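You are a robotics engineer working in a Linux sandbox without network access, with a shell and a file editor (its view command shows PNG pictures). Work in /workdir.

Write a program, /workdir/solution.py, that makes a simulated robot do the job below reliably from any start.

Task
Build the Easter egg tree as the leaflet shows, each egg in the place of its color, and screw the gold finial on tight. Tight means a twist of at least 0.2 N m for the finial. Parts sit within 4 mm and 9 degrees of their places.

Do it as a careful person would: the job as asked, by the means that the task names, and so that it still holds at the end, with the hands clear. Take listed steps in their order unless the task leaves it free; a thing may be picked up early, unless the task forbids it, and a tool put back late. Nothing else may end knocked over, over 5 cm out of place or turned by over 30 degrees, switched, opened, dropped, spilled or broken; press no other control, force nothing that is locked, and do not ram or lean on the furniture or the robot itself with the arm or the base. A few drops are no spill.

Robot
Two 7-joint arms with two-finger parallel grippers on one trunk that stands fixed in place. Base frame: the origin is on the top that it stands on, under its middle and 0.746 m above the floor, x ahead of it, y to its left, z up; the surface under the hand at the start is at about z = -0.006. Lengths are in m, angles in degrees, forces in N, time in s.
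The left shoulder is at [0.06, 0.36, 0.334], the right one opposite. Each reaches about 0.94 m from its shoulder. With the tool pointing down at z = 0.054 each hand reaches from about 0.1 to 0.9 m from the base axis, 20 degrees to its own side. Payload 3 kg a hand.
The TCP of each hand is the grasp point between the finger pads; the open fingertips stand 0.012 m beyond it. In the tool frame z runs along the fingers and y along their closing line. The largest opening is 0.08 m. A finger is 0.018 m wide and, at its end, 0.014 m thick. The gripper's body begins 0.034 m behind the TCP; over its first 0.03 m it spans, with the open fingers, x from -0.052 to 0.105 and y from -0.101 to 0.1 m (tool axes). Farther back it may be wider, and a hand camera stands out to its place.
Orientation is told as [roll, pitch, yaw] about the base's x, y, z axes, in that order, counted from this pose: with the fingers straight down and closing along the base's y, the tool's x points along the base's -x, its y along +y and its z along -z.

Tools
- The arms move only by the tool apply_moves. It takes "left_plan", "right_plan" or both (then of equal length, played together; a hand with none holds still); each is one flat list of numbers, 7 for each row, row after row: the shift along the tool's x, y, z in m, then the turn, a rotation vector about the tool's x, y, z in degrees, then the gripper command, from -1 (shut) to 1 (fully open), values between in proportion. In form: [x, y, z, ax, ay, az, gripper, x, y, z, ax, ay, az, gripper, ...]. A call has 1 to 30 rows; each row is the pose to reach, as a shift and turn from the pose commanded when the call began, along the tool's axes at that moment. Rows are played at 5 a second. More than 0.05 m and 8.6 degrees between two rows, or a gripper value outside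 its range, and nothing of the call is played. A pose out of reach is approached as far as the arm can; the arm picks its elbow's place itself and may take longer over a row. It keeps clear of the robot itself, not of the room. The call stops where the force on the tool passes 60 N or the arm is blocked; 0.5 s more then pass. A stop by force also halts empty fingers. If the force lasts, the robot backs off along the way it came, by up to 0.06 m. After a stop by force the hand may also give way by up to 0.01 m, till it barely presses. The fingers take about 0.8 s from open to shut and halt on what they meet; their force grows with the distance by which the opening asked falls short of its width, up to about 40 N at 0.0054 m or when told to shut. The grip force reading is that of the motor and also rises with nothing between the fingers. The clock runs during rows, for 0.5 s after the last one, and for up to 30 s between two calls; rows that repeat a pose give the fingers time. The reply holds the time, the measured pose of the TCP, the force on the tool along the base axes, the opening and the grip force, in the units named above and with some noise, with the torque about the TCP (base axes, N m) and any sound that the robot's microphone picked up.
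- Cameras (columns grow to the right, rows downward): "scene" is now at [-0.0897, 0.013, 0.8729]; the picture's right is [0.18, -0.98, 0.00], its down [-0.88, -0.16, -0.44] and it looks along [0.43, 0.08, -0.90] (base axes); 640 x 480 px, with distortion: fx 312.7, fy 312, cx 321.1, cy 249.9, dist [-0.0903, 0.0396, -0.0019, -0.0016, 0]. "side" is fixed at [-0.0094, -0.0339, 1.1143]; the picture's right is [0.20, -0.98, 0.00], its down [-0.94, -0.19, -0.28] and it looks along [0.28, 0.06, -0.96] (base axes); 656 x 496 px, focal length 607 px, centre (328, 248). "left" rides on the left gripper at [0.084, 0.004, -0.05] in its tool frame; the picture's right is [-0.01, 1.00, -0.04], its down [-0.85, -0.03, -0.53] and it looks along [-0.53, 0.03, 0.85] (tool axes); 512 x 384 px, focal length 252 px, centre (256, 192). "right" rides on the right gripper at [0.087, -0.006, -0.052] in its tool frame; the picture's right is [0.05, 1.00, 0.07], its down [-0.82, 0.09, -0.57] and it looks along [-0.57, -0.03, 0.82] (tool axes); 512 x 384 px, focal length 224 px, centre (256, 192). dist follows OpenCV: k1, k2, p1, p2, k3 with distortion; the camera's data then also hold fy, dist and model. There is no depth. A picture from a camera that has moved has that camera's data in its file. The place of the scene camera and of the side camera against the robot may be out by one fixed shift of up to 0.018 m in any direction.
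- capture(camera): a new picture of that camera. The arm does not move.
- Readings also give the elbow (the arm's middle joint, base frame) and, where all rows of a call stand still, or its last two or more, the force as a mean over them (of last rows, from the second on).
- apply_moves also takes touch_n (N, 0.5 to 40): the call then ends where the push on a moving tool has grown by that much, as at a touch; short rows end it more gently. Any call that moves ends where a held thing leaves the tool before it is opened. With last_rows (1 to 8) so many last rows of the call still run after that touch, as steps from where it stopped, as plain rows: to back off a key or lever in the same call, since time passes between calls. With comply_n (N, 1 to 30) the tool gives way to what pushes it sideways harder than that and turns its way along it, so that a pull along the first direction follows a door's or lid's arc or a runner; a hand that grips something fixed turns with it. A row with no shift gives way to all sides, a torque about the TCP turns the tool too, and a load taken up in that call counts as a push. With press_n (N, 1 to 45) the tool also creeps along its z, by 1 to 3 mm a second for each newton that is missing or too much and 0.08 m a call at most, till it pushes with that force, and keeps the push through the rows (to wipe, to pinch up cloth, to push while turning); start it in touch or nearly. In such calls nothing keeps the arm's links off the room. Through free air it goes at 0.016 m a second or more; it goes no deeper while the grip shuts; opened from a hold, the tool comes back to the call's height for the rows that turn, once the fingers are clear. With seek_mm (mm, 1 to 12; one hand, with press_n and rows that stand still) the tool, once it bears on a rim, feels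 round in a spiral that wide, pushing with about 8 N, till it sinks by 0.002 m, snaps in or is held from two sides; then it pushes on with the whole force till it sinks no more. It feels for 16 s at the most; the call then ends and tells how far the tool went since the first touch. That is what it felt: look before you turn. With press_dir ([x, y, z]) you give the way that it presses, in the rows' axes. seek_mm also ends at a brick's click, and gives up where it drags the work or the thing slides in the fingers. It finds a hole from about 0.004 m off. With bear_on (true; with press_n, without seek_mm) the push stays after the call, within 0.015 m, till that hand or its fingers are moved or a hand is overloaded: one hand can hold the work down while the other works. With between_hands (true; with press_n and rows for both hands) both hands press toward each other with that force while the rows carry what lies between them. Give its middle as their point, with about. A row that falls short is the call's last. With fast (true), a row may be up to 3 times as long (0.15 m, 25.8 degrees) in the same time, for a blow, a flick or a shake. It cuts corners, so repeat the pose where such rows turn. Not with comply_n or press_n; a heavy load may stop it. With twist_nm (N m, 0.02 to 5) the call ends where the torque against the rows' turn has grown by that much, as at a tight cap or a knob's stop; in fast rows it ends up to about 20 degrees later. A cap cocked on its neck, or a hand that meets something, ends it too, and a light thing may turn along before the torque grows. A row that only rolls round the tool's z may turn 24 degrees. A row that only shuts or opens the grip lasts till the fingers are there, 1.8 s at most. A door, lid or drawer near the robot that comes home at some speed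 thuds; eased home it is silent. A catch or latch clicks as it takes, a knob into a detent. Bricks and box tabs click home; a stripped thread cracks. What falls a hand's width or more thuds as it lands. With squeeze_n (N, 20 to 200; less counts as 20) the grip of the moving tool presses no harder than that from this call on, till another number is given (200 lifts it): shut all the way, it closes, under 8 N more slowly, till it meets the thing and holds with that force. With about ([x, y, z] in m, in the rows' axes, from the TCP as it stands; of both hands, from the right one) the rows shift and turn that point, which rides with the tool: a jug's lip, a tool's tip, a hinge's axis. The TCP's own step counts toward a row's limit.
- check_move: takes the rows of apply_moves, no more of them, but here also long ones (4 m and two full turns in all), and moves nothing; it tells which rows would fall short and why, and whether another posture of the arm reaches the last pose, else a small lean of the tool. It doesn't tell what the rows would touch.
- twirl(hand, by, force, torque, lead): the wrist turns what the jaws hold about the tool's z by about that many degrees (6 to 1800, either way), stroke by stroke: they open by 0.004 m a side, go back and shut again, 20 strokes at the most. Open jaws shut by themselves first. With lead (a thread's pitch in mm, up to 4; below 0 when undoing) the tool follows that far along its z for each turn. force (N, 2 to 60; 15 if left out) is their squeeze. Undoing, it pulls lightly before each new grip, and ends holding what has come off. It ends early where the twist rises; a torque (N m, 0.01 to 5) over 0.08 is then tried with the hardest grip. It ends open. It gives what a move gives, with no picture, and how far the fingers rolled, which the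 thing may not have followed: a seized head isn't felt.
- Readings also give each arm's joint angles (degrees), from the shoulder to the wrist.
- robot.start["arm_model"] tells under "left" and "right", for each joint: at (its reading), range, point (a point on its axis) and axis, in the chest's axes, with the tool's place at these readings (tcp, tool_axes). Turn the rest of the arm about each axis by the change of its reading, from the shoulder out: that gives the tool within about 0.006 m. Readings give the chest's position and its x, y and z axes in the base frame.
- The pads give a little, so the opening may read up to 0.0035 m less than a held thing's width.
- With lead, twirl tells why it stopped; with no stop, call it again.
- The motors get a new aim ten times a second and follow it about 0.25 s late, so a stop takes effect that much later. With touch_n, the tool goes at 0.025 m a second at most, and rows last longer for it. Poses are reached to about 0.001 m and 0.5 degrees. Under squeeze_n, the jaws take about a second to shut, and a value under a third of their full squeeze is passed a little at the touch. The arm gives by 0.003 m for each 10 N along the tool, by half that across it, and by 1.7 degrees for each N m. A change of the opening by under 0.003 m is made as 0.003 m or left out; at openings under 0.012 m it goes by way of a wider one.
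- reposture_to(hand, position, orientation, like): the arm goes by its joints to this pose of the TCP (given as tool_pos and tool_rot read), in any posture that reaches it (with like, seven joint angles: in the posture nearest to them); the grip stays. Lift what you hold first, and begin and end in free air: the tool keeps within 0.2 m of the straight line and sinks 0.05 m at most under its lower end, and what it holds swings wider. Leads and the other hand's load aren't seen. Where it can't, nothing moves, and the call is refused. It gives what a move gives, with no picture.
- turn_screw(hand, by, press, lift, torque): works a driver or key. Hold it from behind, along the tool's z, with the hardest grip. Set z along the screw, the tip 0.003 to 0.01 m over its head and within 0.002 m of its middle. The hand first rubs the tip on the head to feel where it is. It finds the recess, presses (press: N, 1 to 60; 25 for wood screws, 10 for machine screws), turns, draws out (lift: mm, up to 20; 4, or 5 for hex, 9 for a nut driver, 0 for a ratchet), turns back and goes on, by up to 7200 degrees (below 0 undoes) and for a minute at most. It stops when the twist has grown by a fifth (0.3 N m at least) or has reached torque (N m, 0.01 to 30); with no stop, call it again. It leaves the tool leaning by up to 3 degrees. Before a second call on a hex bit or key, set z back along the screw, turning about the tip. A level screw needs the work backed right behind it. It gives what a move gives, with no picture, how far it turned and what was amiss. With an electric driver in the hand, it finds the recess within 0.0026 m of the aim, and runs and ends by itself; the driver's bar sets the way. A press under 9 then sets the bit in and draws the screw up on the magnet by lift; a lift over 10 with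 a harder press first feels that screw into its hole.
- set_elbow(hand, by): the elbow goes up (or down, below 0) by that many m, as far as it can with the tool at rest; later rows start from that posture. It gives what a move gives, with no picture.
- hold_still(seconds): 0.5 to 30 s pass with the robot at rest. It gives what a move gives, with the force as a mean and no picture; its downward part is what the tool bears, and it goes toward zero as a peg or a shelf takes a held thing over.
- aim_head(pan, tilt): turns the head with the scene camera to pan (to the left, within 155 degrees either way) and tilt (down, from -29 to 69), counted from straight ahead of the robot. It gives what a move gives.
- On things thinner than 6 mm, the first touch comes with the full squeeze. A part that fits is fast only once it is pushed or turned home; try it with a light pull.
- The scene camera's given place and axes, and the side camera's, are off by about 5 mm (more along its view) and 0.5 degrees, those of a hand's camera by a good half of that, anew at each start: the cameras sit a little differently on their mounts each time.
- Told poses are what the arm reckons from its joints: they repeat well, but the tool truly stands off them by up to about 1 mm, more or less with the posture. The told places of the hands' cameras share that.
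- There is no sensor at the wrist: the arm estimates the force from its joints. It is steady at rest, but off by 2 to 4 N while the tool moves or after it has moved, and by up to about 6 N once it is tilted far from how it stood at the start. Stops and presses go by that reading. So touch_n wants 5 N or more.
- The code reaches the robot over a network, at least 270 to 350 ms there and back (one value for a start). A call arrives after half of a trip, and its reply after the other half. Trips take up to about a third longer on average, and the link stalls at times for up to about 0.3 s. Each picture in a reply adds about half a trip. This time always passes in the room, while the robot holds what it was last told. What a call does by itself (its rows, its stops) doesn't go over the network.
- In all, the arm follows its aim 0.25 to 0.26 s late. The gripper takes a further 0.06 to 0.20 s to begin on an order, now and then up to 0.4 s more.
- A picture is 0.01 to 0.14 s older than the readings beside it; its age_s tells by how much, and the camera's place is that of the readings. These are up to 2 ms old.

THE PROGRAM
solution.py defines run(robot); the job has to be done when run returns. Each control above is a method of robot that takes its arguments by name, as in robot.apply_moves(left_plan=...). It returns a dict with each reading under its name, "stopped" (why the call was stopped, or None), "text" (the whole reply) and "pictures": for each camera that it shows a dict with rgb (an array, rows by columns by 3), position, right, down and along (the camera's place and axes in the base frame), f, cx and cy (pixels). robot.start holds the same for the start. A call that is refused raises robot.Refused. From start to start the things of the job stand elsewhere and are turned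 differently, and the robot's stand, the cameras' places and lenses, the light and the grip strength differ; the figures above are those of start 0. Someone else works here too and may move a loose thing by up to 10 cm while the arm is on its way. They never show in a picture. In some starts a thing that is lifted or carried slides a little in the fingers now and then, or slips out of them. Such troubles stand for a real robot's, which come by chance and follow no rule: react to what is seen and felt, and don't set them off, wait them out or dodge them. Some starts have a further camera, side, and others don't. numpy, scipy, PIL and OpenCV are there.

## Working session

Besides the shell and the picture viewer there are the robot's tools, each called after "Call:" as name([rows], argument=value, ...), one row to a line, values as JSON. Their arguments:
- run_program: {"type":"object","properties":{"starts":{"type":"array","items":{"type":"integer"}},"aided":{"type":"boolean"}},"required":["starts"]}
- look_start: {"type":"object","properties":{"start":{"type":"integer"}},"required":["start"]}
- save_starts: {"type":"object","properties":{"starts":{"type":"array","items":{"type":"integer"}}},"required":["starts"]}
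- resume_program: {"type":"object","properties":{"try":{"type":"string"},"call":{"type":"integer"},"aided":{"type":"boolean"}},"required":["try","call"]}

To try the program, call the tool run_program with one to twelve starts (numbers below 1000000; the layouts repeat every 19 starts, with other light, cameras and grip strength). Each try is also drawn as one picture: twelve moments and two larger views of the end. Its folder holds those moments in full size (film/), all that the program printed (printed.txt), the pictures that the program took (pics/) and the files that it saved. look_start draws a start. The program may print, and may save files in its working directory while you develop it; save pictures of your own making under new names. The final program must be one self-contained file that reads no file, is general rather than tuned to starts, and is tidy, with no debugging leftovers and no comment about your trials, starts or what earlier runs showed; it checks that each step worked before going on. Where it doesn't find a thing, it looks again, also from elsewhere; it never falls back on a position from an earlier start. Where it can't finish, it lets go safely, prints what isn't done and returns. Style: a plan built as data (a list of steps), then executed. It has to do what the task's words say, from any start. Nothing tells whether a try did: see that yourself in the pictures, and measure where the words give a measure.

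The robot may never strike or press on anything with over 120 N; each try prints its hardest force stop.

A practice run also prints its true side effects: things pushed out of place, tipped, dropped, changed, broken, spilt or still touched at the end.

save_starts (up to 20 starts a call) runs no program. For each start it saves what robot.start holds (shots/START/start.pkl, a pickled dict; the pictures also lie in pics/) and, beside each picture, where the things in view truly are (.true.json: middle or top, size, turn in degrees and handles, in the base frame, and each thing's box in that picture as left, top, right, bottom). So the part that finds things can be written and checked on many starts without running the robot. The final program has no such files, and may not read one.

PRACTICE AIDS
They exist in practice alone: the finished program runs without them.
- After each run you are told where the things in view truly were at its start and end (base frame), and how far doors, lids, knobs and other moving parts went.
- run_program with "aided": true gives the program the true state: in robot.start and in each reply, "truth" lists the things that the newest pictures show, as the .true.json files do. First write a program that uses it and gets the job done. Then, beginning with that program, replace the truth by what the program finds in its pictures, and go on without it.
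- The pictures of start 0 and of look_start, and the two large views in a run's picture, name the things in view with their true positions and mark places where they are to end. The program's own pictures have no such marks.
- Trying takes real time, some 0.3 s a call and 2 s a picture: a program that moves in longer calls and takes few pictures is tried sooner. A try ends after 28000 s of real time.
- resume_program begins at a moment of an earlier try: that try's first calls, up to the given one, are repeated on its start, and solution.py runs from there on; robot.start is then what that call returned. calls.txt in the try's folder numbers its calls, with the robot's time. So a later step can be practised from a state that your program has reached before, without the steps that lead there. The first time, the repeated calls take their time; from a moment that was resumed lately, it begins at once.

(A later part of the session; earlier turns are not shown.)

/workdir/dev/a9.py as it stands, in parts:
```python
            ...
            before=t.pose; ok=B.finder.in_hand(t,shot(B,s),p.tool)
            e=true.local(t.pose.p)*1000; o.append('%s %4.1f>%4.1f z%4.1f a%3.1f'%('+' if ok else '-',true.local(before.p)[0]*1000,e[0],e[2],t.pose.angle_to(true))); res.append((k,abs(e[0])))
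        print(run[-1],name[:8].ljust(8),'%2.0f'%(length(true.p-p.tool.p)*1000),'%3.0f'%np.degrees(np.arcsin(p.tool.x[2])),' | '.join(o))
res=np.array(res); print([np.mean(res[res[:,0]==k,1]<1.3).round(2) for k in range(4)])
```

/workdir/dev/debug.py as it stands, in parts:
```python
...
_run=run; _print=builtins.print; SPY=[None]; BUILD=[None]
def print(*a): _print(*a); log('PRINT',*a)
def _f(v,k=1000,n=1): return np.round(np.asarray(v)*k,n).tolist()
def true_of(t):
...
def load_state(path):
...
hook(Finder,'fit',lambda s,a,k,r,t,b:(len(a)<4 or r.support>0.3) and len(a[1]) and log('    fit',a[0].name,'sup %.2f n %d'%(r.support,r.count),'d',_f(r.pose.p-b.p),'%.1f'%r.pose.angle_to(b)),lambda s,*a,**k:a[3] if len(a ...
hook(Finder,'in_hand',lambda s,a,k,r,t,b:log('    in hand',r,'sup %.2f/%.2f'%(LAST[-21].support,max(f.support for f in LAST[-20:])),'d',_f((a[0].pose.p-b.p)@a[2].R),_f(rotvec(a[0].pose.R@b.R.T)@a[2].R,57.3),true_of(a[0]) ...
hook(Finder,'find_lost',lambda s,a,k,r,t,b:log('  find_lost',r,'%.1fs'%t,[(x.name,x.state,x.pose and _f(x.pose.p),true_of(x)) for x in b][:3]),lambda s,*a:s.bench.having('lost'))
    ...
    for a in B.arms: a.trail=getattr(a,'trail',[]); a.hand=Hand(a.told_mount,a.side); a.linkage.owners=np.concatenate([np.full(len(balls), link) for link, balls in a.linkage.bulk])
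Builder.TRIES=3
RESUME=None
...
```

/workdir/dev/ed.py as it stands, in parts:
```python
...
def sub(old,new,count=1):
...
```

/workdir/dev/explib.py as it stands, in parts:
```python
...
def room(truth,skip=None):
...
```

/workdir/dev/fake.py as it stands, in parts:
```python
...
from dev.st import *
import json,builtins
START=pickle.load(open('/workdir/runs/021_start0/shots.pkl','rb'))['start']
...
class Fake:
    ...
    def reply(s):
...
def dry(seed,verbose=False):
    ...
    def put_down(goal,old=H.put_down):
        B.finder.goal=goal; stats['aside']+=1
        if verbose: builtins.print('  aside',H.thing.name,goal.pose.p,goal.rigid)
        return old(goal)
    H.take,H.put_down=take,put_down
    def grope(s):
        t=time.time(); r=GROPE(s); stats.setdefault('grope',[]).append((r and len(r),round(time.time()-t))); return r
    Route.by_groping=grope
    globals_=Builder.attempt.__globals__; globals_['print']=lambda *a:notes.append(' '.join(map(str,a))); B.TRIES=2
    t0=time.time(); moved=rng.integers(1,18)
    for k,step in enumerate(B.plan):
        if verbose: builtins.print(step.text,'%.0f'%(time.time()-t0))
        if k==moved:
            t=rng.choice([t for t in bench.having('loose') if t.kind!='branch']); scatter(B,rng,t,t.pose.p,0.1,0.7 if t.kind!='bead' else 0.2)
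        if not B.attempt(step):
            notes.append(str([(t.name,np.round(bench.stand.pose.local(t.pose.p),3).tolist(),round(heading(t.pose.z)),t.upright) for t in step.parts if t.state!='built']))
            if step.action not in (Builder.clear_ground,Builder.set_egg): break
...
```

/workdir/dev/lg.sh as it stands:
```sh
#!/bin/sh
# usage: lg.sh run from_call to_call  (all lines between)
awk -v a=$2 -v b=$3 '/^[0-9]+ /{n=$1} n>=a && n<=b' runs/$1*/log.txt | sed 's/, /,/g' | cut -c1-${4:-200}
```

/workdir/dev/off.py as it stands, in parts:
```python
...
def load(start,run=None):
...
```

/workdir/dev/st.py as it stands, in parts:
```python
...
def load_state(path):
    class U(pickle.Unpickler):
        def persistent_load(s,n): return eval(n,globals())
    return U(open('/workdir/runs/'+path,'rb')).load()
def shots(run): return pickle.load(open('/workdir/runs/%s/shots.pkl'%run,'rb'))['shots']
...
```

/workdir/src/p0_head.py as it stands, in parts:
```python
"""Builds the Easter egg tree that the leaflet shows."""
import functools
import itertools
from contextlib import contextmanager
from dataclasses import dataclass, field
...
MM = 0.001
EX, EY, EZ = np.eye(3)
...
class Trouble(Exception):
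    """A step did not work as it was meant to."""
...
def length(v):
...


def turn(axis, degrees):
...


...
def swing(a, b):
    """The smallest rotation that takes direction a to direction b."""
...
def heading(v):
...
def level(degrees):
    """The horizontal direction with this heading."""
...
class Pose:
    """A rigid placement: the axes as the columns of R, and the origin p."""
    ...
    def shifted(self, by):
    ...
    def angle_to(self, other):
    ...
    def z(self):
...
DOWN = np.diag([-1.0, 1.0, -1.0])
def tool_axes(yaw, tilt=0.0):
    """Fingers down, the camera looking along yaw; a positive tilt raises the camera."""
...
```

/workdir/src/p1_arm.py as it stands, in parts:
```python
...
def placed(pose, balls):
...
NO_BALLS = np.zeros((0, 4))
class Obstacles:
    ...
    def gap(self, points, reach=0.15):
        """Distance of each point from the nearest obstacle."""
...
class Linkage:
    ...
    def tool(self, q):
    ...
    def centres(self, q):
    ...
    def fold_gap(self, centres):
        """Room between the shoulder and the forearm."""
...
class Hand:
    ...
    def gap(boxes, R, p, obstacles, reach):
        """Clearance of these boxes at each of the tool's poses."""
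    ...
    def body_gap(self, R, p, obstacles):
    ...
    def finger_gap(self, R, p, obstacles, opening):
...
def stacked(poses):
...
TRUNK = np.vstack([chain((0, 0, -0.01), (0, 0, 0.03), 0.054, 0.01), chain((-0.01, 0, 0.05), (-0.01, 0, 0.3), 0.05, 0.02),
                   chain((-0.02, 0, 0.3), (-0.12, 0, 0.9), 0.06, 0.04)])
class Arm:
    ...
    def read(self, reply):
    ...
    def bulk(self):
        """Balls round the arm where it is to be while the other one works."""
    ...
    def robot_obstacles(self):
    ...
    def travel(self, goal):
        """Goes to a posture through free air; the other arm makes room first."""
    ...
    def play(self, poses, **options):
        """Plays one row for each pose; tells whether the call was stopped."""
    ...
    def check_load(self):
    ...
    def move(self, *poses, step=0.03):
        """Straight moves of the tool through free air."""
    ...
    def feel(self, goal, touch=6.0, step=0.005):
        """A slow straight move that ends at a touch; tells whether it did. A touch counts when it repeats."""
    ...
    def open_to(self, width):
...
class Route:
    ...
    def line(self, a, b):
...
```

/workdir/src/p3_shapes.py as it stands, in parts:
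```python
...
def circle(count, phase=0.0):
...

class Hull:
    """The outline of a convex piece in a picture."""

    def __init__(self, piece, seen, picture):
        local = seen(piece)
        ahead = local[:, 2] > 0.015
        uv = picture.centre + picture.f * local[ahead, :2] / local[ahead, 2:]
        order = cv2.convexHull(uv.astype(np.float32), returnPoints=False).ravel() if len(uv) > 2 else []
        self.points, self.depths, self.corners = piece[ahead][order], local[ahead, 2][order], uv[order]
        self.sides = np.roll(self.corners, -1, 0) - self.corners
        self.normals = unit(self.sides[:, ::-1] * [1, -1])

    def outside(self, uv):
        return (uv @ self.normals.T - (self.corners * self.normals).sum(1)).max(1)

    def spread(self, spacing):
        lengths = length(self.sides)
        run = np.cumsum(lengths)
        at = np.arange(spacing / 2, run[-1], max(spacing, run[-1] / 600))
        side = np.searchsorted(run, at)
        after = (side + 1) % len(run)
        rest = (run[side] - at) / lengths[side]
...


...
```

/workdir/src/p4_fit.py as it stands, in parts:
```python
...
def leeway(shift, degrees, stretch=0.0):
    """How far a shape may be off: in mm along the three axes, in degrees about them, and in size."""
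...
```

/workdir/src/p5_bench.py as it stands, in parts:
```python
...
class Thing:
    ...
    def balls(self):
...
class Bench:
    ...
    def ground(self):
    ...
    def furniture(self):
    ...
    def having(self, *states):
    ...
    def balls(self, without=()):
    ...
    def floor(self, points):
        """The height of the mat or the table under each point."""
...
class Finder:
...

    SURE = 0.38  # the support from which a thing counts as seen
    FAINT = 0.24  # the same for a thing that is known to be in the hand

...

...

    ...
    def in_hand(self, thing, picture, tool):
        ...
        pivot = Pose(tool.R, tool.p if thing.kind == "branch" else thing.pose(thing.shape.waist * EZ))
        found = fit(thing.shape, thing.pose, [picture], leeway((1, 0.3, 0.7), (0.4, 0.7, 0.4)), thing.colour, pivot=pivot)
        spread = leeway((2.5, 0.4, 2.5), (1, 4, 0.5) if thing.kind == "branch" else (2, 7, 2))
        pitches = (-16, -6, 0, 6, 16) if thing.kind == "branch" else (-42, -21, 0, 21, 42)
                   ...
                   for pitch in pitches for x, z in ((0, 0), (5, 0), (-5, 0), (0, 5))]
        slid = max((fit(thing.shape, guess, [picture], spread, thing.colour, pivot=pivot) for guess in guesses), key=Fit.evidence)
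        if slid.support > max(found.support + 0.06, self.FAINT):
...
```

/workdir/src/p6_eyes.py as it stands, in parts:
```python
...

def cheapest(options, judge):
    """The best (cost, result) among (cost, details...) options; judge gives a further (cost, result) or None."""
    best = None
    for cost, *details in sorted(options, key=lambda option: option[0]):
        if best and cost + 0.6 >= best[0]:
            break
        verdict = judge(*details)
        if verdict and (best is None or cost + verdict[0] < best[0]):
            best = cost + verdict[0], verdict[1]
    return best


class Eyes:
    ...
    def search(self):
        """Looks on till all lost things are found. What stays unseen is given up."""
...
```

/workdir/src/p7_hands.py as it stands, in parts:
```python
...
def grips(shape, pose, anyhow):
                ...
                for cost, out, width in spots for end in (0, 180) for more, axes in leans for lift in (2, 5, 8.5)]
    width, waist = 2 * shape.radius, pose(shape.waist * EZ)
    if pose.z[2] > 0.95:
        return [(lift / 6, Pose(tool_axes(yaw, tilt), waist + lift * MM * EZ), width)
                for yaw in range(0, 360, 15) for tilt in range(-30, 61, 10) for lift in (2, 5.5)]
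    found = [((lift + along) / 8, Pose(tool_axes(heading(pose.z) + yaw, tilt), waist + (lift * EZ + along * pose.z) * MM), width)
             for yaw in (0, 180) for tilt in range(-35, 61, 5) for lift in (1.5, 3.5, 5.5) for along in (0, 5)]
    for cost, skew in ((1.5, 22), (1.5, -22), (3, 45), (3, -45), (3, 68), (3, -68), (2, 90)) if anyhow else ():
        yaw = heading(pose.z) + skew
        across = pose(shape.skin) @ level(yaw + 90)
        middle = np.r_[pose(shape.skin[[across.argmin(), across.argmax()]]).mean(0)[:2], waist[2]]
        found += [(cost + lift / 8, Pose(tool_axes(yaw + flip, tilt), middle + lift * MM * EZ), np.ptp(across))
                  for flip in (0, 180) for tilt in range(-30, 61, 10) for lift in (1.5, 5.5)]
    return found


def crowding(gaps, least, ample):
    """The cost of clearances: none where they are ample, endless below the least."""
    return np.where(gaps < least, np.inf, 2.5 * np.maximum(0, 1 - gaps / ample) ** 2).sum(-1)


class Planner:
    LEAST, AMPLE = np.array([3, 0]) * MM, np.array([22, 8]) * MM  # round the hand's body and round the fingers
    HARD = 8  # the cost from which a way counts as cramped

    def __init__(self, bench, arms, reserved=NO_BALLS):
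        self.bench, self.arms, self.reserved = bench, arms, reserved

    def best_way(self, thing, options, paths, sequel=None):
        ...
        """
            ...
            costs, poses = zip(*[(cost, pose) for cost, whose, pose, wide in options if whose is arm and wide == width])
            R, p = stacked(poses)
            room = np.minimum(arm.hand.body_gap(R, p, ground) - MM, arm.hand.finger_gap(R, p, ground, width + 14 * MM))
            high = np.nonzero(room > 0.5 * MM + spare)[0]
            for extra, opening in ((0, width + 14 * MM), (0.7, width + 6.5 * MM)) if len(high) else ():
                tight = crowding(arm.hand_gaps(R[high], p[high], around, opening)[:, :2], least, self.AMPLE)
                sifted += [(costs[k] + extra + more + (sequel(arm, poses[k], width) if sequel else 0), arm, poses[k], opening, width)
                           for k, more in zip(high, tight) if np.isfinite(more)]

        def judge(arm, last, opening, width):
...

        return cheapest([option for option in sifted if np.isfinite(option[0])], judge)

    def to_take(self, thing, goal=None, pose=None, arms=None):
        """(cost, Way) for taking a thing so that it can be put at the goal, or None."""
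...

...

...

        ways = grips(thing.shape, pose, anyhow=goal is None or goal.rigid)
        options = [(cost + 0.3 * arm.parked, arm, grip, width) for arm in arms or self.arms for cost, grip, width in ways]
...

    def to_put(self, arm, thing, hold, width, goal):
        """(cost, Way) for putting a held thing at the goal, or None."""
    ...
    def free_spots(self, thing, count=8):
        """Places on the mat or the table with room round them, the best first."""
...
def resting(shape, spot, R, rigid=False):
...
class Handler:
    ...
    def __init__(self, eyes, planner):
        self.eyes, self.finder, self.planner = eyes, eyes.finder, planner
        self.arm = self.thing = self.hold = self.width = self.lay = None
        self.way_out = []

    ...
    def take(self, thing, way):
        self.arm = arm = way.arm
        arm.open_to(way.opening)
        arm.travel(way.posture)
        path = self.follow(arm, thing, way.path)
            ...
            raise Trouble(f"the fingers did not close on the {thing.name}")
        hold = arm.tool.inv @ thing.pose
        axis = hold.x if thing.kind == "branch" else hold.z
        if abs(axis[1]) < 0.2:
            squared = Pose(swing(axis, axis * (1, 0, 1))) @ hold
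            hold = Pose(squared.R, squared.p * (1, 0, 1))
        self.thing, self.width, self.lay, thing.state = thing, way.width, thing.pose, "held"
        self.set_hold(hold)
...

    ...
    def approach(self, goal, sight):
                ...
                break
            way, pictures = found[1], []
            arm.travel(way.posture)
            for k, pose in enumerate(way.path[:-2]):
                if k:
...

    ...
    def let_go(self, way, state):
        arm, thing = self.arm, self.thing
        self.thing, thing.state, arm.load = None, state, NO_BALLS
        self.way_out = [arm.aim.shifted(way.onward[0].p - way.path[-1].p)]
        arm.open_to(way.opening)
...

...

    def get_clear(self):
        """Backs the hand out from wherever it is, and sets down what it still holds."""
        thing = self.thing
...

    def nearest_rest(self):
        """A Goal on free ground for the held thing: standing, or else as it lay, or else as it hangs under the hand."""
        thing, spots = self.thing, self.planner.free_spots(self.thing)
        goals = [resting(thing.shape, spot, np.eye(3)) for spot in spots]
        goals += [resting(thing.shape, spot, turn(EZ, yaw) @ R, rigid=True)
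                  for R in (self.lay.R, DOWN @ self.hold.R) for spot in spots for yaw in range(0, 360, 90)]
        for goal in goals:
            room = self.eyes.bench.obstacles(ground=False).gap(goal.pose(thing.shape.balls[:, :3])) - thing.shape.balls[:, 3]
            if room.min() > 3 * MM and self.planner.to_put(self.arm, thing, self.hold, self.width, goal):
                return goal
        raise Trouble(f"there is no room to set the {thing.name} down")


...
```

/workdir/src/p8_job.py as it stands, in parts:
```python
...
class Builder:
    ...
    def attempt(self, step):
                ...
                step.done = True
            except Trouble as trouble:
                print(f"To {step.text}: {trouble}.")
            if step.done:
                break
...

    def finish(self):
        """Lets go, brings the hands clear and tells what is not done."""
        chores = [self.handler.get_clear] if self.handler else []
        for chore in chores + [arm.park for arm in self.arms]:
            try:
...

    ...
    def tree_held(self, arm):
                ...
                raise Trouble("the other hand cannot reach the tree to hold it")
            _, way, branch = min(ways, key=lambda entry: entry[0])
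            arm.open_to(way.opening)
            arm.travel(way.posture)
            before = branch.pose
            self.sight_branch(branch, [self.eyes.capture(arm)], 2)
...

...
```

```bash
cd /workdir && python - <<'E'
from dev.ed import sub
sub('''        found = fit(thing.shape, thing.pose, [picture], leeway((1, 0.3, 0.7), (0.4, 0.7, 0.4)), thing.colour, pivot=pivot)
''','''        colour = None if thing.kind == "branch" else thing.colour
        found = fit(thing.shape, thing.pose, [picture], leeway((1, 0.3, 0.7), (0.4, 0.7, 0.4)), colour, pivot=pivot)
''')
sub("[picture], spread, thing.colour, pivot=pivot) for guess","[picture], spread, colour, pivot=pivot) for guess")
sub("FAINT = 0.24","FAINT = 0.34")
E
sed -i "s/res.append((k,abs(e\[0\])))/res.append((k,max(abs(e[0]),abs(e[2])*0.5)))/; s/<1.3).round(2) for k in range(4)\])/<1.9).round(2) for k in range(4)],res[res[:,0]==0,1].max())/" dev/a9.py; OMP_NUM_THREADS=1 python -m dev.a9 branch | cut -c1-130
```

```text
1 longest  81 -10 + -0.0>-0.8 z 0.2 a0.7 | + -3.4>-0.9 z-0.7 a0.6 | + -1.5>-0.6 z 8.8 a4.5 | + -4.0>-1.0 z 4.6 a2.5
1 long bra 74 -10 +  0.0>-0.7 z-0.0 a0.1 | + -0.8>-1.0 z 2.3 a1.4 | +  5.3>-0.7 z-0.0 a0.2 | + -3.9>-0.9 z 0.0 a0.2
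1 short br 48 -30 +  0.0> 0.1 z 0.2 a0.6 | + -3.8>-0.0 z 0.3 a0.6 | + -3.4>-0.1 z 0.2 a0.6 | +  2.4> 0.9 z-1.0 a1.4
1 shortest 26 -20 +  0.0>-0.4 z 0.0 a0.3 | + -0.7>-0.7 z-0.0 a0.6 | +  0.7>-0.4 z 0.0 a0.6 | + -0.2>-0.0 z 0.1 a0.3
2 longest  81 -10 +  0.0>-0.5 z 0.5 a0.1 | +  1.5>-0.4 z 0.6 a0.2 | +  3.1>-0.4 z 0.6 a0.2 | +  4.2>-0.5 z 0.5 a0.2
2 long bra 76 -10 +  0.0>-0.1 z-0.3 a0.3 | + -0.9>-0.1 z-0.3 a0.3 | +  2.3>-0.2 z-0.3 a0.4 | + -0.6>-0.2 z-0.3 a0.4
2 short br 71 -10 + -0.0>-1.4 z-0.0 a0.3 | + -2.6>-1.6 z-0.1 a0.4 | +  0.3>-1.4 z-0.0 a0.4 | + -3.1>-1.9 z-0.1 a0.3
2 shortest 33 -20 +  0.0>-0.1 z-0.3 a0.2 | +  3.7> 0.7 z-0.1 a0.3 | +  1.8>-1.6 z 1.7 a2.2 | +  1.3>-0.1 z-0.2 a0.5
3 longest  82 -10 + -0.0>-0.4 z 0.6 a0.3 | + -3.2>-0.4 z 0.5 a0.3 | + -0.4>-0.4 z 0.6 a0.4 | + -2.3>-0.5 z 0.6 a0.3
3 long bra 75 -10 +  0.0>-0.3 z 0.2 a0.2 | + -3.0>-0.5 z 0.2 a0.2 | + -3.6>-0.4 z 0.2 a0.3 | +  0.2>-0.2 z 0.2 a0.4
3 short br 76 -20 +  0.0>-0.8 z 0.6 a0.3 | + -3.5>-1.7 z 0.5 a0.2 | +  1.2>-1.1 z 0.6 a0.2 | +  4.4>-0.9 z 0.6 a0.3
3 shortest 25 -20 +  0.0>-0.9 z 0.8 a0.1 | + -3.6>-1.3 z 0.7 a0.2 | +  4.6>-0.8 z 0.8 a0.2 | + -1.9>-1.0 z 0.8 a0.1
4 longest  87 -10 +  0.0>-1.6 z 0.6 a0.4 | + -1.1>-1.6 z 0.7 a0.4 | + -1.8>-1.6 z-1.1 a1.0 | + -2.1>-1.7 z 0.6 a0.4
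4 long bra 81 -10 +  0.0>-1.1 z 0.4 a0.4 | + -1.4>-1.4 z 0.1 a0.5 | + -3.3>-1.2 z 0.4 a0.7 | +  0.6>-0.6 z-1.8 a1.7
4 short br 55 -20 +  0.0>-0.9 z 0.1 a0.1 | + -1.9>-1.5 z-0.1 a0.1 | + -1.0>-0.9 z 0.0 a0.1 | +  1.5>-1.2 z-0.0 a0.1
4 shortest 27 -30 +  0.0>-1.1 z 1.2 a0.8 | +  4.4>-1.1 z 1.2 a0.8 | +  2.8>-1.1 z 1.2 a0.7 | +  0.6>-1.1 z 1.2 a0.7
5 longest  82 -10 +  0.0>-0.2 z-0.0 a0.1 | + -2.6>-0.3 z-0.1 a0.1 | + -1.8>-0.3 z 2.4 a1.2 | + -0.5>-0.3 z 1.6 a0.8
5 long bra 62 -20 +  0.0>-0.5 z-0.1 a0.4 | + -1.3>-0.5 z-0.1 a0.5 | +  1.2>-0.5 z-0.1 a0.5 | +  3.8>-0.5 z-0.1 a0.5
5 short br 72 -10 +  0.0>-0.2 z-0.2 a0.6 | + -2.8>-1.6 z-0.7 a0.8 | +  3.1>-0.8 z-0.4 a0.7 | + -3.1>-1.7 z-0.7 a0.8
5 shortest 27 -29 +  0.0>-0.3 z 0.2 a0.1 | + -2.9>-1.1 z 0.7 a0.7 | +  0.7>-0.9 z 0.9 a0.9 | + -0.5>-0.9 z 1.0 a1.0
6 longest  95 -10 + -0.0>-0.3 z-0.0 a0.2 | + -3.5>-0.6 z-0.1 a0.3 | + -2.5>-0.5 z-0.0 a0.3 | +  4.0>-0.4 z-0.0 a0.3
6 long bra 60 -20 +  0.0>-1.8 z-0.4 a0.5 | +  3.3>-1.9 z-0.4 a0.5 | +  2.7>-1.9 z-0.4 a0.5 | +  2.2>-2.0 z-0.4 a0.5
6 short br 70 -10 +  0.0>-1.1 z 0.3 a0.3 | + -3.1>-2.6 z-0.1 a0.4 | +  2.2>-1.1 z 0.3 a0.4 | +  2.7>-1.4 z 0.2 a0.4
6 shortest 25 -20 +  0.0>-0.8 z-0.3 a0.4 | +  0.9>-1.3 z-0.4 a0.5 | +  1.7>-1.3 z-0.4 a0.5 | + -3.1>-1.3 z-0.4 a0.5
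[np.float64(1.0), np.float64(0.92), np.float64(0.92), np.float64(0.88)] 1.7810253868171388
```

```bash
cd /workdir && python - <<'E'
from dev.ed import sub
sub('''        if slid.support > max(found.support + 0.06, self.FAINT):
            thing.pose = slid.pose
        elif found.support > self.SURE:
            thing.pose = found.pose
''','''        if slid.support > found.support + 0.06:
            found = slid
        if found.support > self.SURE:
            thing.pose = found.pose
''')
sub("return max(found.support, slid.support) > self.FAINT","return found.support > self.SURE")
sub('''    FAINT = 0.34  # the same for a thing that is known to be in the hand
''','')
E
sed -n '/def in_hand/,$p' src/p5_bench.py; cat dev/ed.py
```

```text
    def in_hand(self, thing, picture, tool):
        """Measures how a thing sits in the fingers, and blanks it out of the picture. Tells whether it was made out."""
        pivot = Pose(tool.R, tool.p if thing.kind == "branch" else thing.pose(thing.shape.waist * EZ))
        colour = None if thing.kind == "branch" else thing.colour
        found = fit(thing.shape, thing.pose, [picture], leeway((1, 0.3, 0.7), (0.4, 0.7, 0.4)), colour, pivot=pivot)
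        spread = leeway((2.5, 0.4, 2.5), (1, 4, 0.5) if thing.kind == "branch" else (2, 7, 2))
        pitches = (-16, -6, 0, 6, 16) if thing.kind == "branch" else (-42, -21, 0, 21, 42)
        guesses = [thing.pose.turned_about(pivot.p, turn(tool.y, pitch)).shifted(tool.R @ (x, 0, z) * MM)
                   for pitch in pitches for x, z in ((0, 0), (5, 0), (-5, 0), (0, 5))]
        slid = max((fit(thing.shape, guess, [picture], spread, colour, pivot=pivot) for guess in guesses), key=Fit.evidence)
        if slid.support > found.support + 0.06:
            found = slid
        if found.support > self.SURE:
            thing.pose = found.pose
        for _, piece in thing.shape.pieces:
            points = thing.pose(piece)
            picture.cover(points[picture.pose.local(points)[:, 2] > 0.01])
        return found.support > self.SURE
import glob
def sub(old,new,count=1):
    hits=[f for f in sorted(glob.glob('/workdir/src/p*.py'))+['/workdir/dev/debug.py','/workdir/dev/spy.py'] if old in open(f).read()]
    assert len(hits)==1,(hits,old)
    t=open(hits[0]).read(); assert t.count(old)==count,(t.count(old),old)
    open(hits[0],'w').write(t.replace(old,new))
```

```bash
cd /workdir && python - <<'E'
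from dev.ed import sub
sub('''    def robot_obstacles(self):
        return Obstacles(balls=[TRUNK, self.other.bulk() + [0, 0, 0, 0.015]])
''','''    def robot_obstacles(self):
        return Obstacles(balls=[TRUNK, swollen(self.other.bulk(), 0.02)])
''')
sub("return np.minimum.reduce([gap, own.min(1) + 0.015, self.linkage.fold_gap(centres)])","return np.minimum.reduce([gap, own.min(1), self.linkage.fold_gap(centres)])")
sub("own = Obstacles(balls=[self.linkage.column]).gap(centres[:, last:])","own = Obstacles(balls=[swollen(self.linkage.column, 0.02)]).gap(centres[:, last:])")
sub('''        """Clearances of the hand's body, its fingers and its load, at each of the tool's poses."""
        obstacles = obstacles + self.robot_obstacles() + Obstacles(balls=[self.linkage.column])
        carried = np.ones(len(p))
        if len(load):
            carried = (obstacles.gap(p[:, None] + load[:, :3] @ R.transpose(0, 2, 1), 0.06) - load[:, 3]).min(1)
        return np.c_[self.hand.body_gap(R, p, obstacles), self.hand.finger_gap(R, p, obstacles, opening), carried]
''','''        """Clearances of the hand's body, its fingers and its load at each pose, less what the robot keeps from itself."""
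        robot = np.vstack([self.other.bulk(), self.linkage.column])
        wide, close = (obstacles + Obstacles(balls=[swollen(TRUNK, margin - 0.014), swollen(robot, margin)])
                       for margin in (0.028, 0.014))
        carried = np.ones(len(p))
        if len(load):
            carried = (close.gap(p[:, None] + load[:, :3] @ R.transpose(0, 2, 1), 0.06) - load[:, 3]).min(1)
        return np.c_[self.hand.body_gap(R, p, wide), self.hand.finger_gap(R, p, close, opening), carried]

    def misgivings(self, R, p):
        """The cost of poses like those at which things have gone wrong before."""
        count = np.zeros(len(p))
        for pose in self.failures:
            count += (length(p - pose.p) < 0.012) & ((R * pose.R).sum((1, 2)) > 1 + 2 * np.cos(np.radians(22)))
        return np.where(count > 1, np.inf, 2.5 * count)
''')
sub('''def placed(pose, balls):
    return np.c_[pose(balls[:, :3]), balls[:, 3]]
''','''def placed(pose, balls):
    return np.c_[pose(balls[:, :3]), balls[:, 3]]


def swollen(balls, by):
    return balls + (0, 0, 0, by)
''')
sub("self.stand.balls() + (0, 0, 0, 0.02)","swollen(self.stand.balls(), 0.02)")
sub("np.vstack([TRUNK] + [arm.linkage.column for arm in self.arms]) - (0, 0, 0, 0.01))","swollen(fixed_parts(self.arms), -0.01))")
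sub("Obstacles(balls=[TRUNK] + [arm.linkage.column for arm in self.arms])","Obstacles(balls=[swollen(fixed_parts(self.arms), 0.08)])")
sub('''class Route:
''','''def fixed_parts(arms):
    return np.vstack([TRUNK] + [arm.linkage.column for arm in arms])


class Route:
''')
sub('''        self.trail = []
''','''        self.trail, self.failures = [], []
''')
sub('''            except self.robot.Refused as refusal:
                if depth >= 3:
                    raise Trouble(f"the {self.side} arm would not go: {refusal}") from None
''','''            except self.robot.Refused:
                if depth >= 3:
                    return self.move(*map(Pose, axes[2::2], places[2::2]))
''')
sub('''        """Plays one row for each pose; tells whether the call was stopped."""''','''        """Plays one row for each pose; tells whether the call was stopped or fell short."""''')
sub('''            self.aim = self.tool if self.reply["stopped"] else poses[k:k + 30][-1]
            self.check_load()
            if self.reply["stopped"]:
                return True
''','''            halted = self.reply["stopped"] or "out of reach" in self.reply["text"]
            self.aim = self.tool if halted else poses[k:k + 30][-1]
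            self.check_load()
            if halted:
                return True
''')
sub('''        """Makes up for what the tool is still short of a pose."""
        for _ in range(2):
            if length(pose.p - self.tool.p) > 0.35 * MM or self.tool.angle_to(pose) > 0.6:
                self.play([self.aim @ self.tool.inv @ pose])
''','''        """Makes up for what the tool is still short of a pose, unless something is in its way."""
        for _ in range(2):
            if length(pose.p - self.tool.p) > 0.35 * MM or self.tool.angle_to(pose) > 0.6:
                self.play([self.aim @ self.tool.inv @ pose])
            if length(pose.p - self.tool.p) > 1.2 * MM:
                self.play([self.tool])
                return
''')
sub("a.trail=getattr(a,'trail',[]);","a.trail=getattr(a,'trail',[]); a.failures=getattr(a,'failures',[]);")
E
python - <<'E'
import re,glob
# how far trims fall short in the logs: consecutive short apply rows
print(open('/workdir/dev/st.py').read().count('failures'))
s=open('/workdir/dev/st.py').read().replace("    return U(open('/workdir/runs/'+path,'rb')).load()","    B=U(open('/workdir/runs/'+path,'rb')).load()\n    for a in B.arms: a.failures=getattr(a,'failures',[])\n    return B")
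open('/workdir/dev/st.py','w').write(s)
E
dev/lg.sh 033_start3 440 462 170
```

```text
0
440 774.9 repos l [0.4298,-0.2627,0.0811] [-0.4,40.0,-135.0] F [0.8,1.7,0.5] -0.07 w 0.0442 [68,63,0,59,-36,79,-53] 
441 capture left #92
    fit blue egg sup 0.74 n 108 d [-0.7,-1.2,2.2] 0.3
    fit pink egg sup 0.86 n 84 d [-0.6,-0.3,1.5] 0.5
    fit pink egg sup 0.86 n 56 d [-0.4,-0.0,1.2] 0.0
442 778.3 apply l [0.454,-0.2381,0.0408] [-0.3,40.0,-135.0] F [0.1,1.3,1.3] -0.17 w 0.0442  
443 779.7 apply l [0.4541,-0.2376,0.0269] [-0.3,40.0,-135.0] F [-0.4,1.0,0.2] -0.1 w 0.0442  
444 capture left #93
    fit blue egg sup 0.69 n 150 d [-0.6,-1.4,2.0] 0.4
    fit pink egg sup 0.82 n 104 d [-0.7,-0.5,1.6] 0.2
    fit pink egg sup 0.88 n 110 d [0.1,-0.0,0.3] 0.0
445 781.2 apply l [0.4541,-0.2378,0.0262] [0.2,39.7,-135.2] F [0.2,0.8,0.8] -0.03 w 0.0442  
446 782.2 apply l [0.4549,-0.2374,0.027] [0.1,40.4,-134.7] F [0.5,1.2,0.1] -0.26 w 0.0442  
447 784.1 apply l [0.4548,-0.2374,0.0268] [0.1,40.4,-134.7] F [0.6,1.0,0.6] -0.25 w 0.03  
448 785.9 apply l [0.4285,-0.2625,0.0831] [-0.2,40.0,-135.1] F [1.6,1.2,0.1] -0.16 w 0.03  
449 788.6 repos l [0.2746,-0.0724,0.1328] [-26.5,42.1,-134.9] F [-1.0,1.2,-1.0] -0.27 w 0.03 [64,32,8,106,-23,89,-41] 
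450 790.5 repos l [0.3296,0.0448,0.2758] [-20.2,45.9,-139.9] F [-0.2,1.4,0.7] -0.38 w 0.03 [59,1,7,129,-34,89,-53] 
451 792.0 repos l [0.3434,0.0745,0.2974] [1.8,24.7,-91.8] F [0.9,1.0,0.0] -0.14 w 0.03 [52,-12,1,136,-17,75,-32] 
452 793.5 repos l [0.3719,0.0984,0.341] [0.1,0.1,-52.2] F [0.9,1.7,-0.8] -0.07 w 0.03 [42,-25,-1,143,-1,62,-12] 
453 795.0 repos l [0.4188,0.1445,0.2366] [-11.3,18.8,-7.8] F [-0.2,1.8,-0.1] 0.09 w 0.03 [29,-6,-4,140,18,63,8] 
454 796.6 repos l [0.4501,0.2097,0.1345] [0.0,40.5,44.9] F [0.6,1.5,-0.7] 0.16 w 0.03 [14,12,-5,136,37,64,28] 
455 capture left #94
    in hand True sup 0.89/0.89 d [0.1,0.0,0.2] [-0.0,-0.1,-0.0] ERR [0.5,0.0,1.8] tilt 0/0 0.2s
456 798.4 apply l [0.478,0.181,0.1343] [0.0,40.5,44.9] F [-0.3,1.3,-0.8] 0.19 w 0.03  
457 capture left #95
    in hand True sup 0.88/0.88 d [-0.0,-0.0,0.0] [-0.0,-0.0,-0.0] ERR [0.4,0.4,2.0] tilt 0/0 0.2s
    fit longest branch sup 0.84 n 231 d [0.1,0.2,0.1] 0.1
  seat [442.8,171.4,82.6] goal [443.0,171.7,79.1]
458 800.8 apply l [0.4426,0.1713,0.0964] [-0.1,40.5,44.9] F [1.2,2.0,-1.7] 0.21 w 0.03  
459 803.3 apply l [0.4429,0.1712,0.0834] [0.0,40.5,44.9] F [-1.8,2.2,0.4] 0.4 w 0.03  ['touch']
460 804.7 apply l [0.443,0.1713,0.0834] [0.0,40.5,44.9] F [-1.7,1.8,-0.3] 0.32 w 0.03  ['touch']
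461 805.9 apply l [0.443,0.1713,0.0833] [0.0,40.5,44.9] F [-1.7,2.0,-0.9] 0.36 w 0.045  
462 807.7 apply l [0.47,0.1993,0.1297] [-0.1,40.5,44.9] F [-0.5,1.8,-2.1] 0.0 w 0.045  
```

```bash
cd /workdir && python - <<'E'
from dev.ed import sub
sub('''            if length(pose.p - self.tool.p) > 1.2 * MM:
''','''            if length(self.reply[self.side + "_contact_force"]) > 9:
''')
E
grep -h "^[0-9]* [0-9.]* repos" runs/033*/log.txt | python -c "
import sys,re,numpy as np
F=[np.linalg.norm(eval(re.search(r'F (\[.*?\])',l)[1])) for l in sys.stdin]; print(len(F),np.percentile(F,[50,90,99,100]))"
cat > dev/mc.py <<'E'
"""where can a round thing not be gripped with the tree complete?"""
from dev.st import *
B=load_state(sys.argv[1]); bench=B.bench; rng=np.random.default_rng(int(sys.argv[2]))
egg=[t for t in bench.things if t.kind=='egg' and t.state=='loose'][0]
for t in bench.having('loose'):
    if t is not egg: t.state='gone'
robot=Obstacles(balls=[fixed_parts(B.arms)]); out=[]; t0=time.time()
while len(out)<int(sys.argv[3]):
    p=bench.mat((rng.uniform(-0.27,0.27),rng.uniform(-0.5,0.5),0)); p[2]=bench.floor(p); tip=rng.random()<0.7
    R=turn(EZ,rng.uniform(0,360))@turn(EY,100*tip); pose=resting(egg.shape,p,R).pose; b=placed(pose,egg.shape.balls)
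    g=((bench.furniture()+robot+Obstacles(balls=[bench.balls([egg])])).gap(b[:,:3])-b[:,3]).min()
    big=((Obstacles(bench.furniture().boxes)+robot+Obstacles(balls=[bench.balls([egg])])).gap(b[:,:3])-b[:,3]).min()
    if g<0.002 or big>0.07 or (bench.ground().gap(b[:,:3])-b[:,3]).min()<-0.003: continue
    egg.pose=pose; t=time.time(); r=B.planner.to_take(egg); out.append((*p[:2],tip,r[0] if r else 99,heading(pose.z),time.time()-t))
out=np.array(out); print('unreachable',np.mean(out[:,3]==99),'lying',np.mean(out[out[:,2]==1,3]==99),'time',out[:,5].mean(),out[:,5].max())
im=np.full((700,1200,3),255,np.uint8); px=lambda p:(int(600-p[1]*1000),int(700-p[0]*1000))
for b in np.vstack([bench.balls([egg]),robot.balls[robot.balls[:,2]<0.1],bench.furniture().balls]): cv2.circle(im,px(b),int(b[3]*1000),(200,200,200),-1)
cv2.polylines(im,[np.array([px(bench.mat(bench.half_mat*(x,y,0))) for x,y in((1,1),(1,-1),(-1,-1),(-1,1))])],True,(0,0,0))
for o in out:
    c=(0,0,255) if o[3]==99 else (0,160,255) if o[3]>8 else (0,160,0); cv2.circle(im,px(o),4,c,-1)
    if o[2]: cv2.line(im,px(o),px(o[:2]+0.012*level(o[4])[:2]),c,2)
cv2.imwrite('/tmp/a.png',im)
E
OMP_NUM_THREADS=1 timeout 550 python -m dev.mc 033_start4/state_635.pkl 0 400
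```

```text
1175 [1.99499373 3.45919058 4.73079238 6.57723346]
unreachable 0.2325 lying 0.22580645161290322 time 0.20281444907188415 1.5178959369659424
```

View /tmp/a.png

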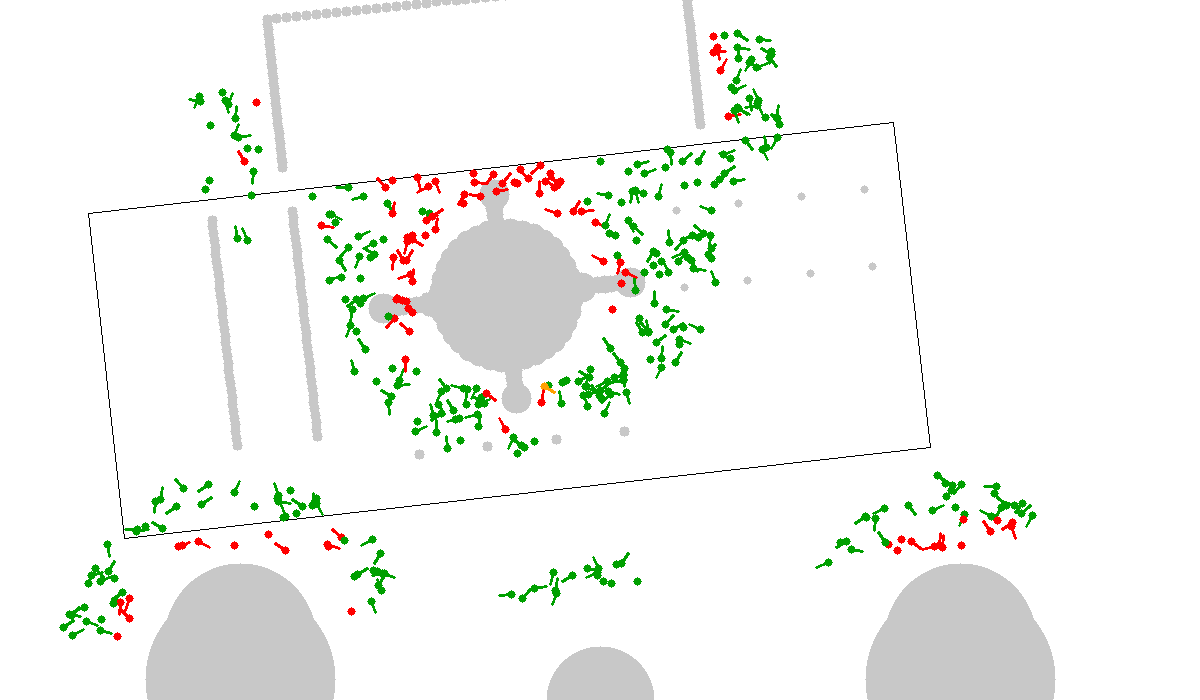

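```bash
cd /workdir && python - <<'E'
from dev.ed import sub
sub('''def cheapest(options, judge):
    """The best (cost, result) among (cost, details...) options; judge gives a further (cost, result) or None."""
    best = None
    for cost, *details in sorted(options, key=lambda option: option[0]):
        if best and cost + 0.6 >= best[0]:
            break
        verdict = judge(*details)
        if verdict and (best is None or cost + verdict[0] < best[0]):
            best = cost + verdict[0], verdict[1]
    return best
''','''def cheapest(options, *judges, near_enough=0.6):
    """The best (cost, result) among (cost, details...) options. Each judge in turn gives a further (cost, result) or None."""
    queue = sorted((cost, k, 0, None) for k, (cost, *_) in enumerate(options))
    while queue and np.isfinite(queue[0][0]):
        cost, k, stage, result = heapq.heappop(queue)
        if stage == len(judges):
            return cost + near_enough, result
        verdict = judges[stage](*options[k][1:])
        if verdict:
            heapq.heappush(queue, (cost + verdict[0] - near_enough * (stage + 1 == len(judges)), k, stage + 1, verdict[1]))
    return None
''')
sub("import functools\n","import functools\nimport heapq\n")
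sub('''                sifted += [(costs[k] + extra + more + (sequel(arm, poses[k], width) if sequel else 0), arm, poses[k], opening, width)
                           for k, more in zip(high, tight) if np.isfinite(more)]
''','''                sifted += [(costs[k] + extra + more, arm, poses[k], opening, width) for k, more in zip(high, tight)]

        def look_ahead(arm, last, _, width):
            return sequel(arm, last, width) if sequel else 0, None
''')
sub("return cheapest([option for option in sifted if np.isfinite(option[0])], judge)","return cheapest(sifted, look_ahead, judge)")
old=open('src/p7_hands.py').read()
a=old.index("    width, waist = 2 * shape.radius, pose(shape.waist * EZ)"); b=old.index("def crowding(")
new='''    width, waist = 2 * shape.radius, pose(shape.waist * EZ)
    if pose.z[2] > 0.95:
        found = [(lift / 6, Pose(tool_axes(yaw, tilt), waist + lift * MM * EZ), width)
                 for yaw in range(0, 360, 15) for tilt in range(-30, 61, 10) for lift in (2, 5.5)]
    else:
        found = [((lift + along) / 8, Pose(tool_axes(heading(pose.z) + yaw, tilt), waist + (lift * EZ + along * pose.z) * MM), width)
                 for yaw in (0, 180) for tilt in range(-35, 61, 5) for lift in (1.5, 3.5, 5.5) for along in (0, 5)]
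    return found + (skew_grips(shape, pose) if anyhow else [])


def skew_grips(shape, pose):
    """Grips of a round shape from any side, for where there is little room."""
    skin, found = pose(shape.skin), []
    for skew, roll in itertools.product(range(0, 180, 15), (0, -12, 12)):
        frame = turn(EZ, heading(pose.z) + skew) @ turn(EX, roll)
        across = skin @ frame[:, 1]
        middle = np.mean([skin[np.abs(across - end) < 0.1 * MM].mean(0) for end in (across.min(), across.max())], axis=0)
        cost = 1 + abs(roll) / 6 + 2 * min(1, 2 * abs(frame[:, 1] @ pose.z))
        for flip, tilt in itertools.product((0, 180), range(-30, 71, 10)):
            R = frame @ tool_axes(flip, tilt)
            found += [(cost + lift / 8 + back / 4, Pose(R, middle + (lift * EZ - back * R[:, 2]) * MM), round(np.ptp(across), 3))
                      for lift, back in ((1.5, 0), (5.5, 0), (2, 6.5))]
    return found


'''
open('src/p7_hands.py','w').write(old[:a]+new+old[b:])
sub("anyhow=goal is None or goal.rigid)","anyhow=not (goal and goal.on_tree))")
E
grep -n "_contact_force" src/*.py; python -m dev.a4 | tail -1 | cut -c1-100; OMP_NUM_THREADS=1 timeout 550 python -m dev.mc 033_start4/state_635.pkl 0 400
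```

```text
src/p1_arm.py:439:            if length(self.reply[self.side + "_contact_force"]) > 9:
(np.float64(7.077855838793463), Way(arm=<dev.st.Arm object at 0x7f48d65e9a90>, path=[<dev.st.Pose ob
unreachable 0.1625 lying 0.16845878136200718 time 0.4663335353136063 2.278348207473755
```

View /tmp/a.png

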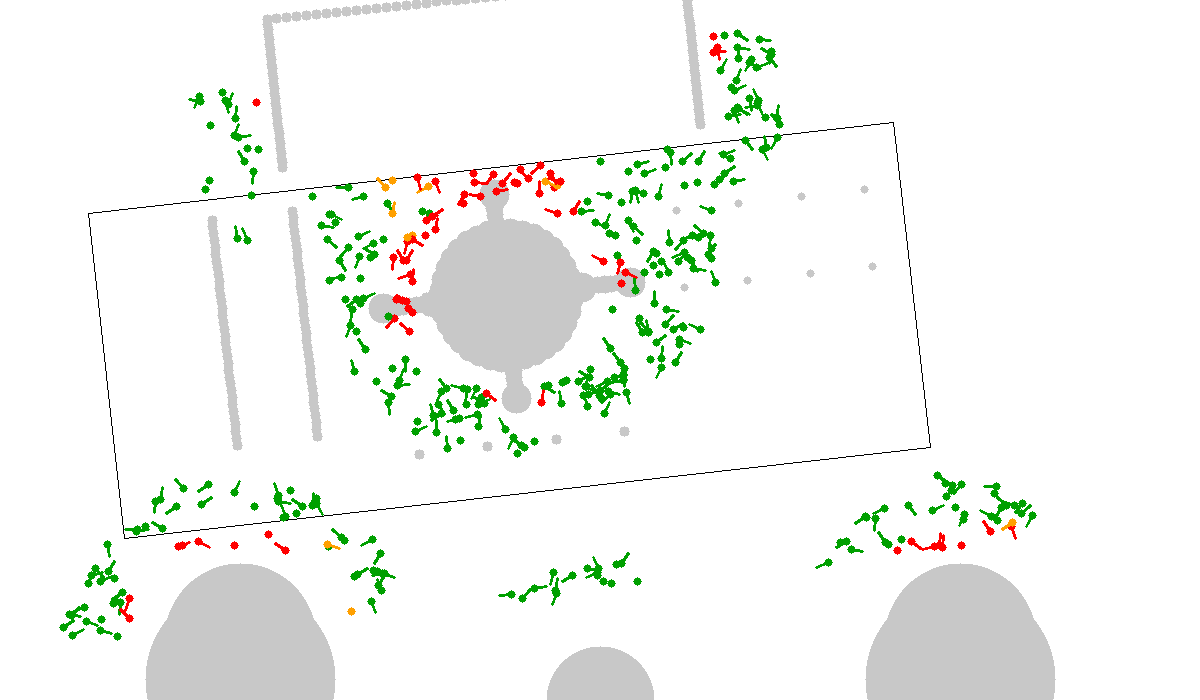

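```bash
cd /workdir && python - <<'E'
from dev.ed import sub
sub('''            R, p = stacked(poses)
            room =''','''            R, p = stacked(poses)
            costs = costs + arm.misgivings(R, p)
            room =''')
sub('''                   for pitch in pitches for x, z in ((0, 0), (5, 0), (-5, 0), (0, 5))]
''','''                   for pitch in pitches for x, z in ((0, 0), (5, 0), (-5, 0), (0, 5))]
        guesses.append(tool @ squared(thing.shape, tool.inv @ thing.pose))
''')
sub('''        hold = arm.tool.inv @ thing.pose
        axis = hold.x if thing.kind == "branch" else hold.z
        if abs(axis[1]) < 0.2:
            squared = Pose(swing(axis, axis * (1, 0, 1))) @ hold
            hold = Pose(squared.R, squared.p * (1, 0, 1))
''','''        hold = arm.tool.inv @ thing.pose
        if hold.angle_to(squared(thing.shape, hold)) < 11:
            hold = squared(thing.shape, hold)
''')
sub('''class Hull:
''','''def squared(shape, hold):
    """A shape's pose in the tool's axes, once the fingers have pressed it straight and to their middle."""
    axis = hold.x if shape.kind == "branch" else hold.z
    turned = Pose(swing(axis, axis * (1, 0, 1))) @ hold
    return Pose(turned.R, turned.p * (1, 0, 1))


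class Hull:
''')
sub('''        self.arm = self.thing = self.hold = self.width = self.lay = None
''','''        self.arm = self.way = self.thing = self.hold = self.width = self.lay = None
''')
sub('''        self.arm = arm = way.arm
''','''        self.arm = arm = way.arm
        self.way = way
''')
sub('''            way, pictures = found[1], []
            arm.travel(way.posture)
''','''            self.way = way = found[1]
            arm.travel(way.posture)
            pictures = []
''')
sub('''        self.thing, thing.state, arm.load = None, state, NO_BALLS
''','''        self.thing, self.way, thing.state, arm.load = None, None, state, NO_BALLS
''')
sub('''    def get_clear(self):
''','''    def blame(self):
        """Notes the way on which the trouble arose, so that another one is preferred next time."""
        if self.way:
            self.way.arm.failures.append(self.way.path[-1])
        self.way = None

    def get_clear(self):
''')
sub('''        goals = [resting(thing.shape, spot, np.eye(3)) for spot in spots]
        goals += [resting(thing.shape, spot, turn(EZ, yaw) @ R, rigid=True)
                  for R in (self.lay.R, DOWN @ self.hold.R) for spot in spots for yaw in range(0, 360, 90)]
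        for goal in goals:
            room = self.eyes.bench.obstacles(ground=False).gap(goal.pose(thing.shape.balls[:, :3])) - thing.shape.balls[:, 3]
            if room.min() > 3 * MM and self.planner.to_put(self.arm, thing, self.hold, self.width, goal):
                return goal
        raise Trouble(f"there is no room to set the {thing.name} down")
''','''        options = [(rank / 3, resting(thing.shape, spot, np.eye(3))) for rank, spot in enumerate(spots)]
        options += [(cost + rank / 3, resting(thing.shape, spot, turn(EZ, yaw) @ R, rigid=True))
                    for cost, R in ((3, self.lay.R), (12, DOWN @ self.hold.R))
                    for rank, spot in enumerate(spots) for yaw in range(0, 360, 45)]

        def judge(goal):
            balls = placed(goal.pose, thing.shape.balls)
            room, under = (obstacles.gap(balls[:, :3]) - balls[:, 3] for obstacles in (bench.obstacles(ground=False), bench.ground()))
            if room.min() < 3 * MM or under.min() < -3 * MM:
                return None
            found = self.planner.to_put(self.arm, thing, self.hold, self.width, goal)
            return found and (found[0], goal)

        best = cheapest(options, judge, near_enough=2.5)
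        if not best:
            raise Trouble(f"there is no room to set the {thing.name} down")
        return best[1]

    def give_up(self):
        """Lowers what the hand still holds, just where it is, till it bears; and lets go."""
        if self.thing:
            arm, above = self.arm, self.arm.aim
            arm.feel(above.shifted((self.eyes.bench.floor(above.p) - above.p[2]) * EZ))
            self.let_go(Way(arm, [arm.aim], self.width + 14 * MM, self.width, [above]), "lost")
''')
sub('''        thing, spots = self.thing, self.planner.free_spots(self.thing)
''','''        thing, bench, spots = self.thing, self.eyes.bench, self.planner.free_spots(self.thing, 14)
''')
sub('''            except Trouble as trouble:
                print(f"To {step.text}: {trouble}.")
''','''            except Exception as trouble:
                print(f"To {step.text}: {trouble}.")
                self.handler.blame()
''')
sub('''        chores = [self.handler.get_clear] if self.handler else []
''','''        chores = [self.handler.get_clear, self.handler.give_up] if self.handler else []
''')
sub('''            except Trouble as trouble:
                print(f"To come clear: {trouble}.")
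''','''            except Exception as trouble:
                print(f"To come clear: {trouble}.")
''')
sub('''    except Trouble as trouble:
        print(f"Cannot go on: {trouble}.")
''','''    except Exception as trouble:
        print(f"Cannot go on: {trouble}.")
''')
sub('''def print(*a): _print(*a); log('PRINT',*a)
''','''import sys
def print(*a):
    _print(*a); log('PRINT',*a)
    if sys.exc_info()[0] not in (None,Trouble): log('BUG',traceback.format_exc()); _print('BUG',traceback.format_exc())
''')
sub("Builder.TRIES=3","Builder.TRIES=4")
sub("(LAST[-21].support,max(f.support for f in LAST[-20:]))","(LAST[-22].support,max(f.support for f in LAST[-21:]))")
sub('''            _, way, branch = min(ways, key=lambda entry: entry[0])
            arm.open_to(way.opening)
''','''            _, way, branch = min(ways, key=lambda entry: entry[0])
            self.handler.way = way
            arm.open_to(way.opening)
''')
s=open('dev/fake.py').read()
s=s.replace("globals_['print']=lambda *a:notes.append(' '.join(map(str,a)))","globals_['print']=lambda *a:(notes.append(' '.join(map(str,a))),sys.exc_info()[0] in (None,Trouble) or traceback.print_exc())").replace("import json,builtins","import json,builtins,traceback")
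open('dev/fake.py','w').write(s)
E
export OMP_NUM_THREADS=1; (timeout 560 python -m dev.fake 2 9 > /tmp/f1.txt 2>&1 &  timeout 560 python -m dev.fake 9 16 > /tmp/f2.txt 2>&1; wait); cat /tmp/f1.txt /tmp/f2.txt | cut -c1-420
```

```text
2 80s calls 345 short 0 {'aside': 2, 'worst': [('e', 6.7)], 'grope': [(2, 0)], 'held': 5.2} []
3 54s calls 367 short 0 {'aside': 4, 'worst': [('f', 6.8), ('e', 6.1)], 'grope': [(3, 0), (2, 0), (4, 0), (5, 1)], 'held': 5.7} []
4 50s calls 357 short 0 {'aside': 3, 'worst': [('e', 7.5)], 'held': 4.7} []
5 133s calls 407 short 0 {'aside': 5, 'worst': [], 'held': 4.4, 'grope': [(3, 0)]} []
9 167s calls 364 short 0 {'aside': 4, 'worst': [('e', 9.3), ('e', 6.2)], 'held': 4.5} []
10 55s calls 367 short 0 {'aside': 3, 'worst': [('e', 9.7), ('e', 6.3)], 'held': 3.6, 'grope': [(3, 0), (4, 1), (4, 1)]} []
11 233s calls 442 short 0 {'aside': 7, 'worst': [('e', 7.9)], 'grope': [(4, 1), (3, 0), (4, 0), (2, 1), (3, 0), (3, 0)], 'held': 3.9} []
12 56s calls 357 short 0 {'aside': 3, 'worst': [('e', 6.5)], 'held': 4.5} []
```

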